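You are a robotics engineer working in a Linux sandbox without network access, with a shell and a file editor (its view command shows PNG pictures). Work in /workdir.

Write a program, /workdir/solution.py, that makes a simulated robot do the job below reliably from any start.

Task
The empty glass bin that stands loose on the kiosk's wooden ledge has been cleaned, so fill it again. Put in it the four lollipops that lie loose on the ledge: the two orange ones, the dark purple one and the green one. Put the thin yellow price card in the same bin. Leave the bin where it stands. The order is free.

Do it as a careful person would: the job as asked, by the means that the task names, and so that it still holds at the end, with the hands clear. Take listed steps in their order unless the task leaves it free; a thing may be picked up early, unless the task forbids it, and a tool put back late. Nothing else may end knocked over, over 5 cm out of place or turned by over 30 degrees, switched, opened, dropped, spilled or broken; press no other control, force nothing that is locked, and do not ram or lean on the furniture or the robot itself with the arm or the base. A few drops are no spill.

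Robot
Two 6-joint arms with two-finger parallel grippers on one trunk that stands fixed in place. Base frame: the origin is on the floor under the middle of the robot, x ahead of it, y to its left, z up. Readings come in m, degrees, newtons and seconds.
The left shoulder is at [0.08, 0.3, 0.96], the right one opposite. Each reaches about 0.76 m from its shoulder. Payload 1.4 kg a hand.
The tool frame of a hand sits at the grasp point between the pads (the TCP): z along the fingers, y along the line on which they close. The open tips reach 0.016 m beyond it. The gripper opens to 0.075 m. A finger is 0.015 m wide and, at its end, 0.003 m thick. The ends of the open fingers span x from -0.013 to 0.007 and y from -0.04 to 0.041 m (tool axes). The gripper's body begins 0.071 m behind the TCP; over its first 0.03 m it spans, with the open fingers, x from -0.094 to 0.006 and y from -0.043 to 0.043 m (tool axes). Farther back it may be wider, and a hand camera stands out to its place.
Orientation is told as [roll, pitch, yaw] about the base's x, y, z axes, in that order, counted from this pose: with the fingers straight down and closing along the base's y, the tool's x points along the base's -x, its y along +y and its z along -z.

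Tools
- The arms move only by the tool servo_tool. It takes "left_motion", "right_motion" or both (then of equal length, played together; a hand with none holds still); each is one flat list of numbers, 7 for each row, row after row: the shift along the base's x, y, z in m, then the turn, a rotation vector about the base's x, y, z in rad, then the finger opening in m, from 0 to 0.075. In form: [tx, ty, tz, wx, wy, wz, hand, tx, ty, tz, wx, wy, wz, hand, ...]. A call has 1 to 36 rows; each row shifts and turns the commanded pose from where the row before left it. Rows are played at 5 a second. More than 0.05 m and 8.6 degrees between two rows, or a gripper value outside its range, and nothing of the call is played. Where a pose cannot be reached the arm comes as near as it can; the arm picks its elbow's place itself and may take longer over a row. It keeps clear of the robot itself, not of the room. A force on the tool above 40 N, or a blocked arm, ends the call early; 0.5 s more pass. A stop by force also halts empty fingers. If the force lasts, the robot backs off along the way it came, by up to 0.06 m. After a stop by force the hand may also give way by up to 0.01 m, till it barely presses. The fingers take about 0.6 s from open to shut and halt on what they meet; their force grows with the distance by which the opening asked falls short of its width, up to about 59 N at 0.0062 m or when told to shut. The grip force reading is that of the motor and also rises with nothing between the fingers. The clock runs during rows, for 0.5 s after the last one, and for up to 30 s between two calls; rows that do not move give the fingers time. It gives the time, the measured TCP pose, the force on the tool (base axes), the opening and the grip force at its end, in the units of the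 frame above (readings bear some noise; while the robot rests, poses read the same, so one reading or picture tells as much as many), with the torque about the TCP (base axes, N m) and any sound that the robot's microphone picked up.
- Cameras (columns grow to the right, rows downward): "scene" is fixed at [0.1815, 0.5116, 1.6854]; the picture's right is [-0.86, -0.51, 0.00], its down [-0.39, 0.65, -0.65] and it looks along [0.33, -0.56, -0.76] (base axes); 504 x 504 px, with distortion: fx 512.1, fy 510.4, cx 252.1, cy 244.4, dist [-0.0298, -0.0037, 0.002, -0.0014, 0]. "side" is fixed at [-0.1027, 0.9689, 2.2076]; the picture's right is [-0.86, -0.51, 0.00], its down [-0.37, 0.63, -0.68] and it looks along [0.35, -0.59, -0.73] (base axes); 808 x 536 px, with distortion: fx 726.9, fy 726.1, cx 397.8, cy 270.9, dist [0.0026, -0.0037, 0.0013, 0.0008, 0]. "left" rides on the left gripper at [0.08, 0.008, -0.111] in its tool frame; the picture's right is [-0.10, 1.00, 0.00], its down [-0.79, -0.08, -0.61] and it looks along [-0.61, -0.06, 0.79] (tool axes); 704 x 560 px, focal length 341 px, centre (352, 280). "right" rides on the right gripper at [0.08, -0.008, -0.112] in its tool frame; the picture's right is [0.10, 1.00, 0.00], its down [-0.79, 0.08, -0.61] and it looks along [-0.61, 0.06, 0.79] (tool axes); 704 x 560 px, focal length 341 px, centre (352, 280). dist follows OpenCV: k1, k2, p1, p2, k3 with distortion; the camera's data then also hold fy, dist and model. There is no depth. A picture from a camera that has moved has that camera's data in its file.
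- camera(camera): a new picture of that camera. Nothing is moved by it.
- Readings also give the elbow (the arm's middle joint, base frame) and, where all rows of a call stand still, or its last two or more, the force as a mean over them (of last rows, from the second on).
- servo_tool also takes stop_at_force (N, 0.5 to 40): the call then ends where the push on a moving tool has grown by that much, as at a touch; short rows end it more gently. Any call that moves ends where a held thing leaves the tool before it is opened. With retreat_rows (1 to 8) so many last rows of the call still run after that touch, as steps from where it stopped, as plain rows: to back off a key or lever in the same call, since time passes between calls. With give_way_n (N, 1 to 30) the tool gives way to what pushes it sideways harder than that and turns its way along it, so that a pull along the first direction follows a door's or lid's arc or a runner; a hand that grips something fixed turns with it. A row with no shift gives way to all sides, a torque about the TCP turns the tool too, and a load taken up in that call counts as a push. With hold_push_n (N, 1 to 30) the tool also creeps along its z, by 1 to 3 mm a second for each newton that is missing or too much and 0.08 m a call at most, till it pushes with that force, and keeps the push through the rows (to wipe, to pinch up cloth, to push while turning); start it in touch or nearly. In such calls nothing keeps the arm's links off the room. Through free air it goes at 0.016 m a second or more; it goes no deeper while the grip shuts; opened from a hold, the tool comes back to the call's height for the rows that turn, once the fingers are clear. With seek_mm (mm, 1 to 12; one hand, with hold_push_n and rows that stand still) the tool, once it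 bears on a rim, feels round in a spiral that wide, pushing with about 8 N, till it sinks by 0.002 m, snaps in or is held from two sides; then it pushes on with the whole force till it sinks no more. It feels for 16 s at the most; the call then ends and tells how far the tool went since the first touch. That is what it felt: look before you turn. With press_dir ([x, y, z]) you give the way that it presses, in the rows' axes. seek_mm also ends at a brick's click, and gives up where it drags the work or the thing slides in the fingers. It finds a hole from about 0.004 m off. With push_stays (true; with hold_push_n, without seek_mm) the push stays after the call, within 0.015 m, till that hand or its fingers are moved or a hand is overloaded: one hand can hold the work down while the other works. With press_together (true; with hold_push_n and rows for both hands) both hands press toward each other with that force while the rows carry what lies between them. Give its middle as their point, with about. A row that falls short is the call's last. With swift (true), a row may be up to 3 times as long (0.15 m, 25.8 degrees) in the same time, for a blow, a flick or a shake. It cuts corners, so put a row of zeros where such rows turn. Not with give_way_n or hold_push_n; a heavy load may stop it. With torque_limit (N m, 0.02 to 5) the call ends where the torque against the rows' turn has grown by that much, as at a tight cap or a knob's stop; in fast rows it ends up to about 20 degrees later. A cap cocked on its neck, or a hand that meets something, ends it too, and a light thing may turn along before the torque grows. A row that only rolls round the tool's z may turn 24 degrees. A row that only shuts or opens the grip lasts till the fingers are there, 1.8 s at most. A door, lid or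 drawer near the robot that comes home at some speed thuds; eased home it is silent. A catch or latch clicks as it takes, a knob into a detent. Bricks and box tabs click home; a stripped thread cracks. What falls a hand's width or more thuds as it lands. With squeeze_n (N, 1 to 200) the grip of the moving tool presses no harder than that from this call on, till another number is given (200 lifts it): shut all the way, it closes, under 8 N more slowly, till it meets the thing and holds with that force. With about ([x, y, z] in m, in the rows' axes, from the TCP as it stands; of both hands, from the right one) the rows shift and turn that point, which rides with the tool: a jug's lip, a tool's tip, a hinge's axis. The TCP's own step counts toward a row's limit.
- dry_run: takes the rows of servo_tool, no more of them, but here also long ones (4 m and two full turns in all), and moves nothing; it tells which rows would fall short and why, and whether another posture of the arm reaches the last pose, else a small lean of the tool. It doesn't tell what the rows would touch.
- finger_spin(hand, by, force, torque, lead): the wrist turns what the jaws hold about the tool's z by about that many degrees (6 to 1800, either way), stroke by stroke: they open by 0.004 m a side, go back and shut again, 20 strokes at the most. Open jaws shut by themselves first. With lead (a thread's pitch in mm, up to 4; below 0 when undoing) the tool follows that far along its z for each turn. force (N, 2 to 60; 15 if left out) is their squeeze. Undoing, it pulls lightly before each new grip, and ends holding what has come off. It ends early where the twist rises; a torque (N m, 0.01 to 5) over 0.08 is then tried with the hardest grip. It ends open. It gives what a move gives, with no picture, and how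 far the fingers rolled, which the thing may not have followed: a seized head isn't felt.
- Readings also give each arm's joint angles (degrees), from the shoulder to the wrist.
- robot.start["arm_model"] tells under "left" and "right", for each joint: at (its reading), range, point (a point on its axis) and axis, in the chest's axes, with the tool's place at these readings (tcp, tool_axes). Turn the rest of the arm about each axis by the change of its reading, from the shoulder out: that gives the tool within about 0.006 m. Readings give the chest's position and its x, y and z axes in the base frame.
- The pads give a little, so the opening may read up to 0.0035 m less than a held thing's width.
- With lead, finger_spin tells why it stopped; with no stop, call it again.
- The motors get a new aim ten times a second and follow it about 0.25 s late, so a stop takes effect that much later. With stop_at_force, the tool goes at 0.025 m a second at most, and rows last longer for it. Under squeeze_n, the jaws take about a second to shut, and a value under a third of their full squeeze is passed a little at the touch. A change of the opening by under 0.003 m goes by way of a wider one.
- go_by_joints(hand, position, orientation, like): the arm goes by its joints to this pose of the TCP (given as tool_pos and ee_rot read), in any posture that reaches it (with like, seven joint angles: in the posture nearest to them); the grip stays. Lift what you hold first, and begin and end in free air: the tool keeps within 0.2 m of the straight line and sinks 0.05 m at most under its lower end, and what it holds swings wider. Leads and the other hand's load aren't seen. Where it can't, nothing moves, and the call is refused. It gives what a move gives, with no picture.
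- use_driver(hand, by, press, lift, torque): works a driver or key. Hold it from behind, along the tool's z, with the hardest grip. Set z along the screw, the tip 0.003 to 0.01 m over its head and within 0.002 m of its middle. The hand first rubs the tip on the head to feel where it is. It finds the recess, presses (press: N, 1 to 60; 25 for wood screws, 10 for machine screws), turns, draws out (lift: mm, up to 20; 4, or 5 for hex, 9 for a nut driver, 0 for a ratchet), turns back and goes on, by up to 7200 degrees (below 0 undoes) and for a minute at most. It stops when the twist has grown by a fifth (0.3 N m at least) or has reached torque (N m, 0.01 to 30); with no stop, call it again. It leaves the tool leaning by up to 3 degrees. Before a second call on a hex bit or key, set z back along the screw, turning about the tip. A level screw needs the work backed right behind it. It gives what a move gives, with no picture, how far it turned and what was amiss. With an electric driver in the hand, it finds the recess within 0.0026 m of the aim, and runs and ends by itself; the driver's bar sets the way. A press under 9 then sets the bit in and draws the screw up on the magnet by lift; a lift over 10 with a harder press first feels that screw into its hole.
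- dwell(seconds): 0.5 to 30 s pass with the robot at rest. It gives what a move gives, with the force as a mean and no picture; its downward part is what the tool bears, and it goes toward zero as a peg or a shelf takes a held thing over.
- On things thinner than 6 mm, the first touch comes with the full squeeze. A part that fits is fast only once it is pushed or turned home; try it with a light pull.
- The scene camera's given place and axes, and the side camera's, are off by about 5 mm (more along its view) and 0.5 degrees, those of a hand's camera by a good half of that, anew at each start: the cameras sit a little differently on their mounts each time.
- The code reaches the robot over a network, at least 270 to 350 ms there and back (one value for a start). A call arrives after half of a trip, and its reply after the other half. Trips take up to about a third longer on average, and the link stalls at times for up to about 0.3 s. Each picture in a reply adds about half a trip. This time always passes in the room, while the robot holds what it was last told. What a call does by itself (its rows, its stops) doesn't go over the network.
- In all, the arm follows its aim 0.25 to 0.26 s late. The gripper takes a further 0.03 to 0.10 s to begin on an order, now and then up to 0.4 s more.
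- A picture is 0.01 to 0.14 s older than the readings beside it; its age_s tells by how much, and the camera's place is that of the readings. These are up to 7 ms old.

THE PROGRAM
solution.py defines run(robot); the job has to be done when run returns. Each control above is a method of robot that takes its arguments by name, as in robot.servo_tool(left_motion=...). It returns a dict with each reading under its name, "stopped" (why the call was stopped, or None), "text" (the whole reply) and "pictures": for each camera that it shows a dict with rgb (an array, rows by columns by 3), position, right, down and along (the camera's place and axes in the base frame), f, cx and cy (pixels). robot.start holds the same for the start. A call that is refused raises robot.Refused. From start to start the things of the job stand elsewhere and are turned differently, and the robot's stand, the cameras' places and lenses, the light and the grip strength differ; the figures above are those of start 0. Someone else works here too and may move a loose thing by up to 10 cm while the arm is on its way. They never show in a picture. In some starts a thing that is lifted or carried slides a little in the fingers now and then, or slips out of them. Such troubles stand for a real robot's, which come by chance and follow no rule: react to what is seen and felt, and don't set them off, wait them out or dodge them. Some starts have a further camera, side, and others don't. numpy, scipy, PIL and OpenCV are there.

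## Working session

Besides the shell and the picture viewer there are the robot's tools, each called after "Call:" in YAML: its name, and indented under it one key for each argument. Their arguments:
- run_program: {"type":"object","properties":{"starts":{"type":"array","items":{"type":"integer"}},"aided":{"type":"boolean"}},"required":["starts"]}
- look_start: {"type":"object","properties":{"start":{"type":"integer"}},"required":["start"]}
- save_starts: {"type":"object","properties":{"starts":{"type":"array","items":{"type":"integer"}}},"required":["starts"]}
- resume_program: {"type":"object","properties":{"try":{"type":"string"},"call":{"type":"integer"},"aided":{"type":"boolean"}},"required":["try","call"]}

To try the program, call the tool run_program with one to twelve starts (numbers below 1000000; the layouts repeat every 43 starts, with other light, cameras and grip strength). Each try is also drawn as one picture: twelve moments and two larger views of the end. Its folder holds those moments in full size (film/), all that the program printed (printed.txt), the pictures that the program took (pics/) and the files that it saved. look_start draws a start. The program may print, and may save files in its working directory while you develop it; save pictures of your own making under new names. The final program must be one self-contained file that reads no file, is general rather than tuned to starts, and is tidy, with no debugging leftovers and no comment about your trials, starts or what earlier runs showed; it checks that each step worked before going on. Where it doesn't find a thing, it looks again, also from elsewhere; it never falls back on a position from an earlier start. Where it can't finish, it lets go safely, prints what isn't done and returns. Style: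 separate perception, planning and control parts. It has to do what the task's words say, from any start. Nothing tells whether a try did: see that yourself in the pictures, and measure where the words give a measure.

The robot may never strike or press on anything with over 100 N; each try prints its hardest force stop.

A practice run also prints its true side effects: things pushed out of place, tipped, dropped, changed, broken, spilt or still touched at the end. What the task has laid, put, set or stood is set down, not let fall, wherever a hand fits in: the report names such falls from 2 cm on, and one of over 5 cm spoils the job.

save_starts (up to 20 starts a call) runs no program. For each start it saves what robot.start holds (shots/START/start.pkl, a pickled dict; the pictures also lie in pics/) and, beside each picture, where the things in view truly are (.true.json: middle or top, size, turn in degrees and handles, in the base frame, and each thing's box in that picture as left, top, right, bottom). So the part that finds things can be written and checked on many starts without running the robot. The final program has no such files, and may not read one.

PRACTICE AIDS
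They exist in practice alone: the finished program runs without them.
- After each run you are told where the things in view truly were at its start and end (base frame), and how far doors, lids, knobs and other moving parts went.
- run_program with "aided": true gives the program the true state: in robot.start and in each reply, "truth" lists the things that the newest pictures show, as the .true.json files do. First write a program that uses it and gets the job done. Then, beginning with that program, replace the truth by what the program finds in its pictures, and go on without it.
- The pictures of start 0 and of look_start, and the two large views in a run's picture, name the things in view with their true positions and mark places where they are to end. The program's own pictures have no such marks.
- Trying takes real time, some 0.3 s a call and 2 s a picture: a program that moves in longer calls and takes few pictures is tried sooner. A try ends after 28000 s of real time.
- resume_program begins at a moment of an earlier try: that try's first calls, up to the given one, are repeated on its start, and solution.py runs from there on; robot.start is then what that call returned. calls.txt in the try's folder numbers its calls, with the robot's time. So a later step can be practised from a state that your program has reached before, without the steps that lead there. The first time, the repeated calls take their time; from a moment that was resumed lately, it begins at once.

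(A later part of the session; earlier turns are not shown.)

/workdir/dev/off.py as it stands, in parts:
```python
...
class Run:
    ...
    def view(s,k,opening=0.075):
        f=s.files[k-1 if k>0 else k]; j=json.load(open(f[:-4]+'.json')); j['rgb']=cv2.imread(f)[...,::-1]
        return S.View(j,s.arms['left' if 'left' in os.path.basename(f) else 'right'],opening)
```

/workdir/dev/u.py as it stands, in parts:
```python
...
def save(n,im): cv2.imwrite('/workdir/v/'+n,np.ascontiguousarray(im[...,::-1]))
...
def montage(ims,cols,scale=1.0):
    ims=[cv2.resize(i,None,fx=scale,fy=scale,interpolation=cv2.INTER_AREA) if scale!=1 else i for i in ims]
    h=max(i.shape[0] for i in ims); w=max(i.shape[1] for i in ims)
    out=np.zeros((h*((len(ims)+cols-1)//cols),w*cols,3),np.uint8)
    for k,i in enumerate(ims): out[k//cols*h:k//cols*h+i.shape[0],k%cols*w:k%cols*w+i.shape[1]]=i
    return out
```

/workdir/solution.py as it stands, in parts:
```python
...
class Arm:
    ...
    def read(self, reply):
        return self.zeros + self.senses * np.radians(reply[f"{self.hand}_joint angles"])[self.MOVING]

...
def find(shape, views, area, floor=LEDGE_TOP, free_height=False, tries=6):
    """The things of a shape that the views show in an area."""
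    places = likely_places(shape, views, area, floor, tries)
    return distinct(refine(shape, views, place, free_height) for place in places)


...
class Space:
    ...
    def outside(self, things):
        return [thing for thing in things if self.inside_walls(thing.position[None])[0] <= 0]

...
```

Call:
run_program:
  starts: [372,375,344,345,347,349,354,358]

```text
start 372: the program ran to its end; ended at 762 s after 329 calls; force stops 0; side effects: dotted lollipop was let fall 3 cm into its place; picture: runs/037_start372/film.png
truly, at the start (base frame, m): price card middle [0.586, -0.216, 0.931], turned 83.0 degrees; $ 250 glass bin top [0.654, -0.054, 0.934], turned 89.0 degrees; lollipop middle [0.615, 0.098, 0.939], turned -30.0 degrees; lollipop middle [0.634, 0.141, 0.939], turned -15.0 degrees; lollipop middle [0.676, -0.184, 0.939], turned -84.0 degrees; dotted lollipop middle [0.71, 0.146, 0.938], turned -9.0 degrees; chocolate wafer middle [0.607, -0.337, 0.941], turned -4.0 degrees; chocolate wafer middle [0.607, -0.337, 0.957], turned -4.0 degrees; taped note middle [0.547, -0.475, 0.878]; key fob middle [0.617, 0.241, 0.936], turned -125.0 degrees; mobile phone middle [0.65, 0.328, 0.935], turned -91.0 degrees; blue wafer carton middle [0.64, -0.339, 0.964], turned -94.0 degrees; delivery note middle [0.652, 0.269, 0.93]; delivery note middle [0.658, 0.276, 0.931]; brass door key middle [0.658, 0.258, 0.932], turned to -0.0 degrees (shut -35.0, open 100.0); steel door key middle [0.66, 0.267, 0.934], turned to 0.0 degrees (shut -35.0, open 100.0)
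truly, at the end (base frame, m): price card middle [0.64, -0.033, 0.963], turned 178.0 degrees; $ 250 glass bin top [0.654, -0.054, 0.934], turned 89.0 degrees; lollipop middle [0.681, -0.063, 0.943], turned -36.0 degrees; lollipop middle [0.642, -0.088, 0.943], turned 11.0 degrees; lollipop middle [0.675, -0.015, 0.943], turned 1.0 degrees; dotted lollipop middle [0.666, -0.077, 0.945], turned -12.0 degrees; taped note middle [0.547, -0.475, 0.878]; wrapped toffee middle [0.606, -0.447, 1.038], turned 75.0 degrees; wrapped mint middle [0.596, 0.492, 1.039], turned 93.0 degrees; chocolate wafer middle [0.607, -0.337, 0.957], turned -4.0 degrees; wrapped mint middle [0.606, 0.471, 1.021], turned 165.0 degrees; wrapped mint middle [0.606, 0.482, 1.032], turned -127.0 degrees; chocolate wafer middle [0.607, -0.337, 0.941], turned -4.0 degrees; wrapped mint middle [0.596, 0.511, 1.028], turned 89.0 degrees; wrapped mint middle [0.596, 0.492, 0.961], turned 93.0 degrees; wrapped toffee middle [0.626, -0.443, 1.055], turned -20.0 degrees
truly, parts that move: brass door key turns from -35 (shut) to 100 (open) degrees: -0 at the start, -0 to -0 on the way, -0 at the end; steel door key turns from -35 (shut) to 100 (open) degrees: 0 at the start, 0 to 0 on the way, 0 at the end
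The lollipops and the card are in the bin.

start 375: the program ran to its end; ended at 807 s after 356 calls; force stops 0; side effects: none; picture: runs/037_start375/film.png
truly, at the start (base frame, m): price card middle [0.598, -0.177, 0.931], turned -178.0 degrees; $ 250 glass bin top [0.628, 0.008, 0.934], turned -93.0 degrees; lollipop middle [0.615, 0.148, 0.939], turned -30.0 degrees; lollipop middle [0.634, 0.191, 0.939], turned -15.0 degrees; lollipop middle [0.641, -0.096, 0.939], turned 18.0 degrees; dotted lollipop middle [0.707, 0.147, 0.938], turned 12.0 degrees; taped note middle [0.547, -0.425, 0.878]; key fob middle [0.617, 0.291, 0.936], turned -125.0 degrees; chocolate wafer middle [0.607, -0.287, 0.957], turned -4.0 degrees; delivery note middle [0.652, 0.319, 0.93]; blue wafer carton middle [0.64, -0.289, 0.964], turned -94.0 degrees; sealed wafer carton middle [0.632, -0.399, 0.958], turned -94.0 degrees; brass door key middle [0.658, 0.308, 0.932], turned to -0.0 degrees (shut -35.0, open 100.0); delivery note middle [0.658, 0.326, 0.931]; steel door key middle [0.66, 0.317, 0.934], turned to 0.0 degrees (shut -35.0, open 100.0); mobile phone middle [0.65, 0.378, 0.935], turned -91.0 degrees
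truly, at the end (base frame, m): price card middle [0.642, 0.017, 0.97], turned -158.0 degrees; $ 250 glass bin top [0.628, 0.008, 0.934], turned -93.0 degrees; lollipop middle [0.657, 0.014, 0.943], turned 32.0 degrees; lollipop middle [0.652, 0.021, 0.947], turned -32.0 degrees; lollipop middle [0.62, -0.002, 0.963], turned -25.0 degrees; dotted lollipop middle [0.624, -0.033, 0.943], turned -14.0 degrees; taped note middle [0.547, -0.425, 0.878]; wrapped toffee middle [0.606, -0.397, 1.038], turned 75.0 degrees; wrapped toffee middle [0.604, -0.484, 1.038], turned 56.0 degrees; wrapped toffee middle [0.615, -0.447, 1.038], turned -41.0 degrees; wrapped toffee middle [0.608, -0.47, 1.07], turned -59.0 degrees; wrapped toffee middle [0.609, -0.473, 1.054], turned -46.0 degrees; wrapped bonbon middle [0.6, -0.426, 1.166], turned 101.0 degrees; chocolate wafer middle [0.607, -0.287, 0.957], turned -4.0 degrees; wrapped bonbon middle [0.596, -0.389, 1.192], turned -95.0 degrees; wrapped toffee middle [0.624, -0.455, 1.054], turned 134.0 degrees
truly, parts that move: brass door key turns from -35 (shut) to 100 (open) degrees: -0 at the start, -0 to -0 on the way, -0 at the end; steel door key turns from -35 (shut) to 100 (open) degrees: 0 at the start, 0 to 0 on the way, 0 at the end
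The lollipops and the card are in the bin.

start 344: the program ran to its end; ended at 706 s after 309 calls; force stops 0; side effects: none; picture: runs/037_start344/film.png
truly, at the start (base frame, m): price card middle [0.545, -0.235, 0.931], turned -90.0 degrees; $ 250 glass bin top [0.565, -0.035, 0.934], turned -90.0 degrees; lollipop middle [0.565, 0.098, 0.939], turned -30.0 degrees; lollipop middle [0.584, 0.141, 0.939], turned -15.0 degrees; lollipop middle [0.658, -0.175, 0.939], turned -93.0 degrees; dotted lollipop middle [0.668, 0.135, 0.939], turned -60.0 degrees; chocolate wafer middle [0.557, -0.337, 0.941], turned -4.0 degrees; chocolate wafer middle [0.557, -0.337, 0.957], turned -4.0 degrees; key fob middle [0.567, 0.241, 0.936], turned -125.0 degrees; taped note middle [0.497, -0.475, 0.878]; mobile phone middle [0.6, 0.328, 0.935], turned -91.0 degrees; delivery note middle [0.602, 0.269, 0.93]; delivery note middle [0.608, 0.276, 0.931]; blue wafer carton middle [0.59, -0.339, 0.964], turned -94.0 degrees; brass door key middle [0.608, 0.258, 0.932], turned to -0.0 degrees (shut -35.0, open 100.0); steel door key middle [0.61, 0.267, 0.934], turned to 0.0 degrees (shut -35.0, open 100.0)
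truly, at the end (base frame, m): price card middle [0.572, -0.045, 0.963], turned -96.0 degrees; $ 250 glass bin top [0.565, -0.035, 0.934], turned -90.0 degrees; lollipop middle [0.584, -0.035, 0.943], turned 21.0 degrees; lollipop middle [0.583, 0.002, 0.943], turned -6.0 degrees; lollipop middle [0.589, -0.037, 0.956], turned -173.0 degrees; dotted lollipop middle [0.602, -0.038, 0.944], turned -42.0 degrees; wrapped toffee middle [0.556, -0.447, 1.038], turned 75.0 degrees; taped note middle [0.497, -0.475, 0.878]; chocolate wafer middle [0.557, -0.337, 0.957], turned -4.0 degrees; wrapped mint middle [0.546, 0.492, 1.039], turned 93.0 degrees; wrapped mint middle [0.556, 0.471, 1.021], turned 165.0 degrees; chocolate wafer middle [0.557, -0.337, 0.941], turned -4.0 degrees; wrapped mint middle [0.556, 0.482, 1.032], turned -127.0 degrees; wrapped mint middle [0.546, 0.511, 1.028], turned 89.0 degrees; wrapped mint middle [0.546, 0.492, 0.961], turned 93.0 degrees; wrapped toffee middle [0.565, -0.497, 1.038], turned -41.0 degrees
truly, parts that move: brass door key turns from -35 (shut) to 100 (open) degrees: -0 at the start, -0 to -0 on the way, -0 at the end; steel door key turns from -35 (shut) to 100 (open) degrees: 0 at the start, 0 to 0 on the way, 0 at the end
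The lollipops and the card are in the bin.

start 345: the program ran to its end; ended at 762 s after 328 calls; force stops 0; side effects: lollipop was let fall 2 cm into its place; picture: runs/037_start345/film.png
truly, at the start (base frame, m): price card middle [0.545, -0.185, 0.931], turned -90.0 degrees; $ 250 glass bin top [0.568, 0.011, 0.934], turned 90.0 degrees; lollipop middle [0.565, 0.148, 0.939], turned -30.0 degrees; lollipop middle [0.584, 0.191, 0.939], turned -15.0 degrees; lollipop middle [0.621, -0.156, 0.939], turned -104.0 degrees; dotted lollipop middle [0.676, 0.144, 0.939], turned -80.0 degrees; taped note middle [0.497, -0.425, 0.878]; chocolate wafer middle [0.557, -0.287, 0.941], turned -4.0 degrees; key fob middle [0.567, 0.291, 0.936], turned -125.0 degrees; chocolate wafer middle [0.557, -0.287, 0.957], turned -4.0 degrees; delivery note middle [0.602, 0.319, 0.93]; blue wafer carton middle [0.59, -0.289, 0.964], turned -94.0 degrees; brass door key middle [0.608, 0.308, 0.932], turned to -0.0 degrees (shut -35.0, open 100.0); delivery note middle [0.608, 0.326, 0.931]; steel door key middle [0.61, 0.317, 0.934], turned to 0.0 degrees (shut -35.0, open 100.0); sealed wafer carton middle [0.582, -0.399, 0.958], turned -94.0 degrees
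truly, at the end (base frame, m): price card middle [0.57, 0.019, 0.964], turned -28.0 degrees; $ 250 glass bin top [0.568, 0.011, 0.934], turned 90.0 degrees; lollipop middle [0.585, -0.001, 0.943], turned 16.0 degrees; lollipop middle [0.569, 0.033, 0.943], turned 8.0 degrees; lollipop middle [0.621, 0.022, 0.944], turned -63.0 degrees; dotted lollipop middle [0.599, -0.001, 0.945], turned -27.0 degrees; wrapped toffee middle [0.556, -0.397, 1.038], turned 75.0 degrees; taped note middle [0.497, -0.425, 0.878]; wrapped toffee middle [0.565, -0.447, 1.038], turned -41.0 degrees; wrapped toffee middle [0.554, -0.484, 1.038], turned 56.0 degrees; wrapped toffee middle [0.558, -0.47, 1.07], turned -59.0 degrees; wrapped toffee middle [0.559, -0.473, 1.054], turned -46.0 degrees; wrapped toffee middle [0.576, -0.393, 1.055], turned -20.0 degrees; wrapped bonbon middle [0.55, -0.426, 1.166], turned 101.0 degrees; wrapped toffee middle [0.58, -0.417, 1.052], turned 170.0 degrees; wrapped toffee middle [0.574, -0.455, 1.054], turned 134.0 degrees
truly, parts that move: brass door key turns from -35 (shut) to 100 (open) degrees: -0 at the start, -0 to -0 on the way, -0 at the end; steel door key turns from -35 (shut) to 100 (open) degrees: 0 at the start, 0 to 0 on the way, 0 at the end
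The lollipops and the card are in the bin.

start 347: the program ran to its end; ended at 723 s after 310 calls; force stops 0; side effects: none; picture: runs/037_start347/film.png
truly, at the start (base frame, m): price card middle [0.583, -0.199, 0.931], turned -178.0 degrees; $ 250 glass bin top [0.565, 0.015, 0.934], turned -90.0 degrees; lollipop middle [0.565, 0.148, 0.939], turned -30.0 degrees; lollipop middle [0.584, 0.191, 0.939], turned -15.0 degrees; lollipop middle [0.627, -0.098, 0.939], turned -17.0 degrees; dotted lollipop middle [0.661, 0.2, 0.938], turned 0.0 degrees; taped note middle [0.497, -0.425, 0.878]; chocolate wafer middle [0.557, -0.287, 0.941], turned -4.0 degrees; key fob middle [0.567, 0.291, 0.936], turned -125.0 degrees; chocolate wafer middle [0.557, -0.287, 0.957], turned -4.0 degrees; delivery note middle [0.602, 0.319, 0.93]; blue wafer carton middle [0.59, -0.289, 0.964], turned -94.0 degrees; brass door key middle [0.608, 0.308, 0.932], turned to -0.0 degrees (shut -35.0, open 100.0); delivery note middle [0.608, 0.326, 0.931]; steel door key middle [0.61, 0.317, 0.934], turned to 0.0 degrees (shut -35.0, open 100.0); sealed wafer carton middle [0.582, -0.399, 0.958], turned -94.0 degrees
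truly, at the end (base frame, m): price card middle [0.568, 0.031, 0.965], turned -90.0 degrees; $ 250 glass bin top [0.565, 0.015, 0.934], turned -90.0 degrees; lollipop middle [0.578, 0.007, 0.943], turned 25.0 degrees; lollipop middle [0.569, 0.04, 0.943], turned 23.0 degrees; lollipop middle [0.603, 0.004, 0.948], turned -41.0 degrees; dotted lollipop middle [0.615, 0.005, 0.952], turned 60.0 degrees; wrapped toffee middle [0.556, -0.397, 1.038], turned 75.0 degrees; taped note middle [0.497, -0.425, 0.878]; wrapped toffee middle [0.565, -0.447, 1.038], turned -41.0 degrees; wrapped toffee middle [0.554, -0.484, 1.038], turned 56.0 degrees; wrapped toffee middle [0.558, -0.47, 1.07], turned -59.0 degrees; wrapped toffee middle [0.559, -0.473, 1.054], turned -46.0 degrees; wrapped toffee middle [0.576, -0.393, 1.055], turned -20.0 degrees; wrapped toffee middle [0.58, -0.417, 1.052], turned 170.0 degrees; wrapped bonbon middle [0.55, -0.426, 1.166], turned 101.0 degrees; wrapped toffee middle [0.574, -0.455, 1.054], turned 134.0 degrees
truly, parts that move: brass door key turns from -35 (shut) to 100 (open) degrees: -0 at the start, -0 to -0 on the way, -0 at the end; steel door key turns from -35 (shut) to 100 (open) degrees: 0 at the start, 0 to 0 on the way, 0 at the end
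The lollipops and the card are in the bin.

start 349: the program ran to its end; ended at 853 s after 373 calls; force stops 0; side effects: none; picture: runs/037_start349/film.png
truly, at the start (base frame, m): price card middle [0.545, -0.185, 0.931], turned -90.0 degrees; $ 250 glass bin top [0.588, 0.003, 0.934], turned -5.0 degrees; lollipop middle [0.565, 0.148, 0.939], turned -30.0 degrees; lollipop middle [0.584, 0.191, 0.939], turned -15.0 degrees; lollipop middle [0.611, -0.191, 0.939], turned -79.0 degrees; dotted lollipop middle [0.659, 0.209, 0.938], turned -17.0 degrees; taped note middle [0.497, -0.425, 0.878]; key fob middle [0.567, 0.291, 0.936], turned -125.0 degrees; chocolate wafer middle [0.557, -0.287, 0.957], turned -4.0 degrees; delivery note middle [0.602, 0.319, 0.93]; blue wafer carton middle [0.59, -0.289, 0.964], turned -94.0 degrees; brass door key middle [0.608, 0.308, 0.932], turned to -0.0 degrees (shut -35.0, open 100.0); delivery note middle [0.608, 0.326, 0.931]; steel door key middle [0.61, 0.317, 0.934], turned to 0.0 degrees (shut -35.0, open 100.0); sealed wafer carton middle [0.582, -0.399, 0.958], turned -94.0 degrees; mobile phone middle [0.6, 0.378, 0.935], turned -91.0 degrees
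truly, at the end (base frame, m): price card middle [0.6, -0.009, 0.967], turned -10.0 degrees; $ 250 glass bin top [0.588, 0.003, 0.934], turned -5.0 degrees; lollipop middle [0.575, -0.002, 0.943], turned -43.0 degrees; lollipop middle [0.608, 0.003, 0.944], turned -91.0 degrees; lollipop middle [0.603, -0.003, 0.949], turned 59.0 degrees; dotted lollipop middle [0.594, -0.02, 0.958], turned -74.0 degrees; wrapped toffee middle [0.556, -0.397, 1.038], turned 75.0 degrees; taped note middle [0.497, -0.425, 0.878]; wrapped toffee middle [0.565, -0.447, 1.038], turned -41.0 degrees; wrapped toffee middle [0.554, -0.484, 1.038], turned 56.0 degrees; wrapped toffee middle [0.558, -0.47, 1.07], turned -59.0 degrees; wrapped toffee middle [0.559, -0.473, 1.054], turned -46.0 degrees; wrapped toffee middle [0.58, -0.417, 1.052], turned 170.0 degrees; wrapped toffee middle [0.574, -0.455, 1.054], turned 134.0 degrees; wrapped bonbon middle [0.55, -0.426, 1.166], turned 101.0 degrees; chocolate wafer middle [0.557, -0.287, 0.957], turned -4.0 degrees
truly, parts that move: brass door key turns from -35 (shut) to 100 (open) degrees: -0 at the start, -0 to -0 on the way, -0 at the end; steel door key turns from -35 (shut) to 100 (open) degrees: 0 at the start, 0 to 0 on the way, 0 at the end
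The lollipops and the card are in the bin.

start 354: the program ran to its end; ended at 719 s after 313 calls; force stops 0; side effects: none; picture: runs/037_start354/film.png
truly, at the start (base frame, m): price card middle [0.535, -0.121, 0.931], turned -77.0 degrees; $ 250 glass bin top [0.56, 0.019, 0.934], turned 90.0 degrees; lollipop middle [0.565, 0.148, 0.939], turned -30.0 degrees; lollipop middle [0.584, 0.191, 0.939], turned -15.0 degrees; lollipop middle [0.588, -0.214, 0.939], turned 172.0 degrees; dotted lollipop middle [0.661, 0.2, 0.938], turned 0.0 degrees; taped note middle [0.497, -0.425, 0.878]; chocolate wafer middle [0.557, -0.287, 0.941], turned -4.0 degrees; key fob middle [0.567, 0.291, 0.936], turned -125.0 degrees; chocolate wafer middle [0.557, -0.287, 0.957], turned -4.0 degrees; delivery note middle [0.602, 0.319, 0.93]; blue wafer carton middle [0.59, -0.289, 0.964], turned -94.0 degrees; brass door key middle [0.608, 0.308, 0.932], turned to -0.0 degrees (shut -35.0, open 100.0); delivery note middle [0.608, 0.326, 0.931]; steel door key middle [0.61, 0.317, 0.934], turned to 0.0 degrees (shut -35.0, open 100.0); sealed wafer carton middle [0.582, -0.399, 0.958], turned -94.0 degrees
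truly, at the end (base frame, m): price card middle [0.561, 0.048, 0.958], turned 0.0 degrees; $ 250 glass bin top [0.56, 0.019, 0.934], turned 90.0 degrees; lollipop middle [0.573, 0.01, 0.943], turned 33.0 degrees; lollipop middle [0.592, 0.009, 0.943], turned -49.0 degrees; lollipop middle [0.577, 0.014, 0.949], turned -168.0 degrees; dotted lollipop middle [0.569, 0.013, 0.953], turned -29.0 degrees; wrapped toffee middle [0.556, -0.397, 1.038], turned 75.0 degrees; taped note middle [0.497, -0.425, 0.878]; wrapped toffee middle [0.565, -0.447, 1.038], turned -41.0 degrees; wrapped toffee middle [0.554, -0.484, 1.038], turned 56.0 degrees; wrapped toffee middle [0.558, -0.47, 1.07], turned -59.0 degrees; wrapped toffee middle [0.559, -0.473, 1.054], turned -46.0 degrees; wrapped toffee middle [0.576, -0.393, 1.055], turned -20.0 degrees; wrapped bonbon middle [0.55, -0.426, 1.166], turned 101.0 degrees; wrapped toffee middle [0.58, -0.417, 1.052], turned 170.0 degrees; wrapped toffee middle [0.574, -0.455, 1.054], turned 134.0 degrees
truly, parts that move: brass door key turns from -35 (shut) to 100 (open) degrees: -0 at the start, -0 to -0 on the way, -0 at the end; steel door key turns from -35 (shut) to 100 (open) degrees: 0 at the start, 0 to 0 on the way, 0 at the end
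The lollipops and the card are in the bin.

start 358: the program ran to its end; ended at 900 s after 383 calls; force stops 0; side effects: none; picture: runs/037_start358/film.png
truly, at the start (base frame, m): price card middle [0.495, -0.185, 0.931], turned -90.0 degrees; $ 250 glass bin top [0.515, 0.015, 0.934], turned -90.0 degrees; lollipop middle [0.515, 0.148, 0.939], turned -30.0 degrees; lollipop middle [0.534, 0.191, 0.939], turned -15.0 degrees; lollipop middle [0.581, -0.141, 0.939], turned -80.0 degrees; dotted lollipop middle [0.611, 0.2, 0.938], turned 0.0 degrees; taped note middle [0.447, -0.425, 0.878]; chocolate wafer middle [0.507, -0.287, 0.941], turned -4.0 degrees; chocolate wafer middle [0.507, -0.287, 0.957], turned -4.0 degrees; key fob middle [0.517, 0.291, 0.936], turned -125.0 degrees; blue wafer carton middle [0.54, -0.289, 0.964], turned -94.0 degrees; delivery note middle [0.552, 0.319, 0.93]; sealed wafer carton middle [0.532, -0.399, 0.958], turned -94.0 degrees; brass door key middle [0.558, 0.308, 0.932], turned to -0.0 degrees (shut -35.0, open 100.0); delivery note middle [0.558, 0.326, 0.931]; steel door key middle [0.56, 0.317, 0.934], turned to 0.0 degrees (shut -35.0, open 100.0)
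truly, at the end (base frame, m): price card middle [0.513, 0.006, 0.963], turned -15.0 degrees; $ 250 glass bin top [0.515, 0.015, 0.934], turned -90.0 degrees; lollipop middle [0.522, 0.016, 0.943], turned 42.0 degrees; lollipop middle [0.551, 0.027, 0.943], turned -37.0 degrees; lollipop middle [0.558, 0.033, 0.954], turned 50.0 degrees; dotted lollipop middle [0.522, 0.029, 0.948], turned -4.0 degrees; wrapped toffee middle [0.506, -0.397, 1.038], turned 75.0 degrees; taped note middle [0.447, -0.425, 0.878]; wrapped toffee middle [0.526, -0.393, 1.055], turned -20.0 degrees; wrapped toffee middle [0.515, -0.447, 1.038], turned -41.0 degrees; wrapped toffee middle [0.508, -0.47, 1.07], turned -59.0 degrees; wrapped toffee middle [0.504, -0.484, 1.038], turned 56.0 degrees; wrapped toffee middle [0.509, -0.473, 1.054], turned -46.0 degrees; wrapped toffee middle [0.53, -0.417, 1.052], turned 170.0 degrees; wrapped toffee middle [0.537, -0.392, 1.038], turned -108.0 degrees; chocolate wafer middle [0.507, -0.287, 0.957], turned -4.0 degrees
truly, parts that move: brass door key turns from -35 (shut) to 100 (open) degrees: -0 at the start, -0 to -0 on the way, -0 at the end; steel door key turns from -35 (shut) to 100 (open) degrees: 0 at the start, 0 to 0 on the way, 0 at the end
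Setback: the card isn't under the fingertips.
The lollipops and the card are in the bin.
```

```bash
cd /workdir/dev && OMP_NUM_THREADS=1 python - <<'E'
from off import *
r=Run('037_start358'); n=len(r.files); out=[]
for k in range(n-45,n-13):
    c=r.space.outside(S.find(S.CARD,[r.view(k)],np.array([[r.ledge.front-0.003,r.ledge.right_end],[r.ledge.front+0.19,r.ledge.right_end+0.3]]),tries=3))
    if c: out.append('%d:(%d,%d,%d)'%(k,*(1e3*c[0].place[:2]),np.degrees(c[0].place[3])%180))
print(' '.join(out))
ims=[]
for n in (372,375,344,345,347,349,354,358):
    files=Run(f'037_start{n}').files
    im=cv2.imread(files[-13])[...,::-1][0:380,142:562].copy()
    cv2.putText(im,str(n),(5,20),0,0.7,(255,255,0),2); ims.append(im)
save('m.png',montage(ims,4,0.85))
E
cd /workdir; cmp solution.py dev/final_034.py && echo "solution.py unchanged since the 24 tries"
grep -nE "open\(|pickle|imwrite|imread|np\.(load|save)|truth|sleep|TODO|debug" solution.py; echo ---; grep -n "print(" solution.py; echo ---; grep -nE "^\s*#[^=]|  # " solution.py | grep -v "====" 
python - <<'E'
import ast,re
s=open('/workdir/solution.py').read(); t=ast.parse(s)
names=[n.name for n in ast.walk(t) if isinstance(n,(ast.FunctionDef,ast.ClassDef))]+[x.id for n in t.body if isinstance(n,ast.Assign) for tg in n.targets for x in ast.walk(tg) if isinstance(x,ast.Name)]
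print('unused:',[n for n in set(names) if len(re.findall(r'\b'+n+r'\b',s))<2])
E
```

```text
47:(490,-188,90) 48:(489,-188,90) 49:(492,-190,89) 53:(491,-191,89) 54:(489,-189,90) 55:(550,-162,82) 62:(550,-164,82) 63:(549,-161,82) 66:(549,-165,82) 67:(549,-165,82) 68:(550,-164,82) 69:(548,-161,82) 70:(551,-162,82) 71:(469,-165,82) 72:(467,-163,82) 73:(469,-161,83) 74:(462,-164,82) 75:(460,-162,82)
solution.py unchanged since the 24 tries
---
1533:                print(f"Trying again: {trouble}.")
1616:            print(f"Setback: {trouble}.")
1654:        print(f"Not done. Not seen in the bin: {' and '.join(job.undone)}.")
1656:        print("The lollipops and the card are in the bin.")
---
22:# Geometry and kinematics
204:# Perception: pictures and self-calibration
207:# Corners of one finger in the tool frame, with y counted outward from its pad.
388:# Perception: the things on the ledge
740:# Planning
840:        [(0.005, 0.30), (-0.40, 0.004), (-0.02, 0.074)],   # the wafer cartons
841:        [(0.030, 0.40), (-0.40, -0.075), (0.00, 0.600)],   # the right glass tower
842:        [(0.020, 0.40), (0.660, 1.100), (0.00, 0.600)],    # the left glass tower
843:        [(0.030, 0.20), (0.510, 0.700), (-0.02, 0.008)],   # keys and papers
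844:        [(0.212, 0.50), (-0.40, 1.100), (-0.10, 0.022)],   # goods behind the ledge
845:        [(0.214, 0.50), (-0.40, 1.100), (0.116, 0.134)],   # the glass shelf
846:        [(0.240, 0.50), (-0.40, 1.100), (0.116, 0.600)]])  # goods on the shelf
1171:# Control
1334:# The job
1339:# Poses as (x, y, z, azimuth, tilt, roll) for the left hand; the right one mirrors them.
1345:# What each hand looks at in a scan, counted from the ledge's right end, and how scans differ.
1387:    # ---- Getting about ----
1414:    # ---- Looking ----
1502:    # ---- Fetching ----
1609:    # ---- The whole ----
unused: ['run']
```

View /workdir/v/m.png

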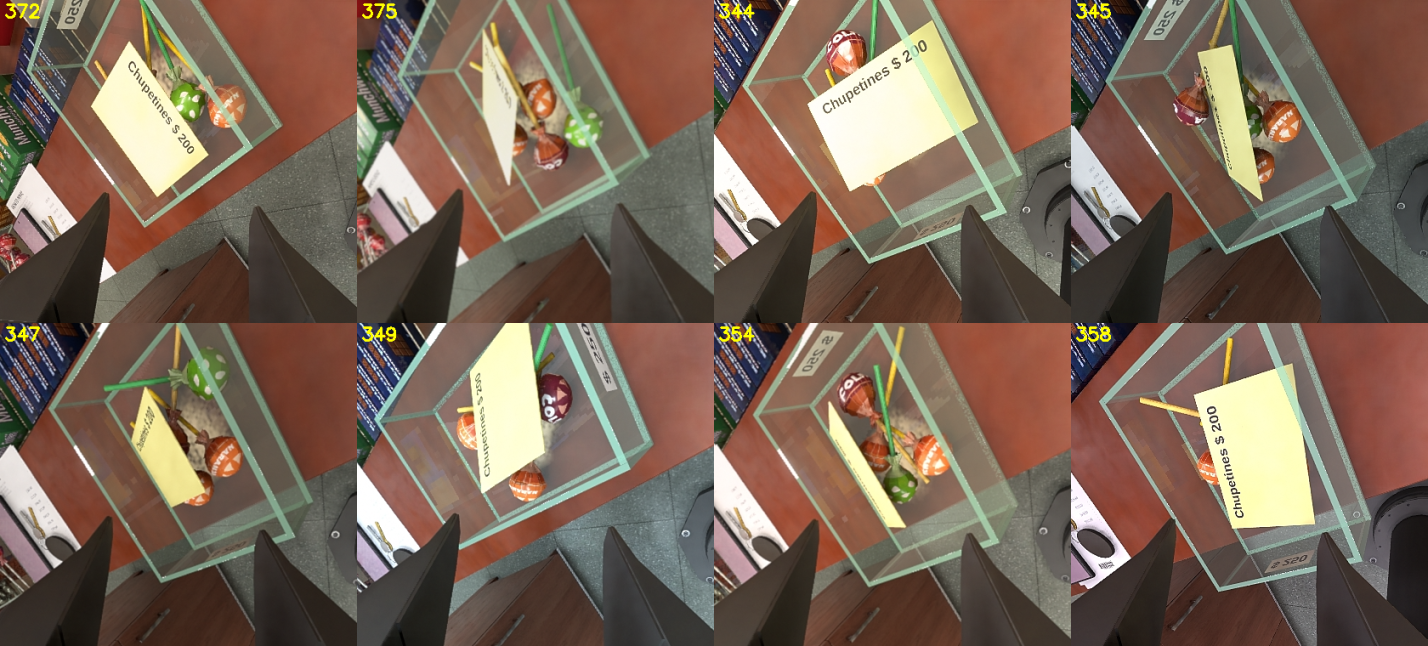

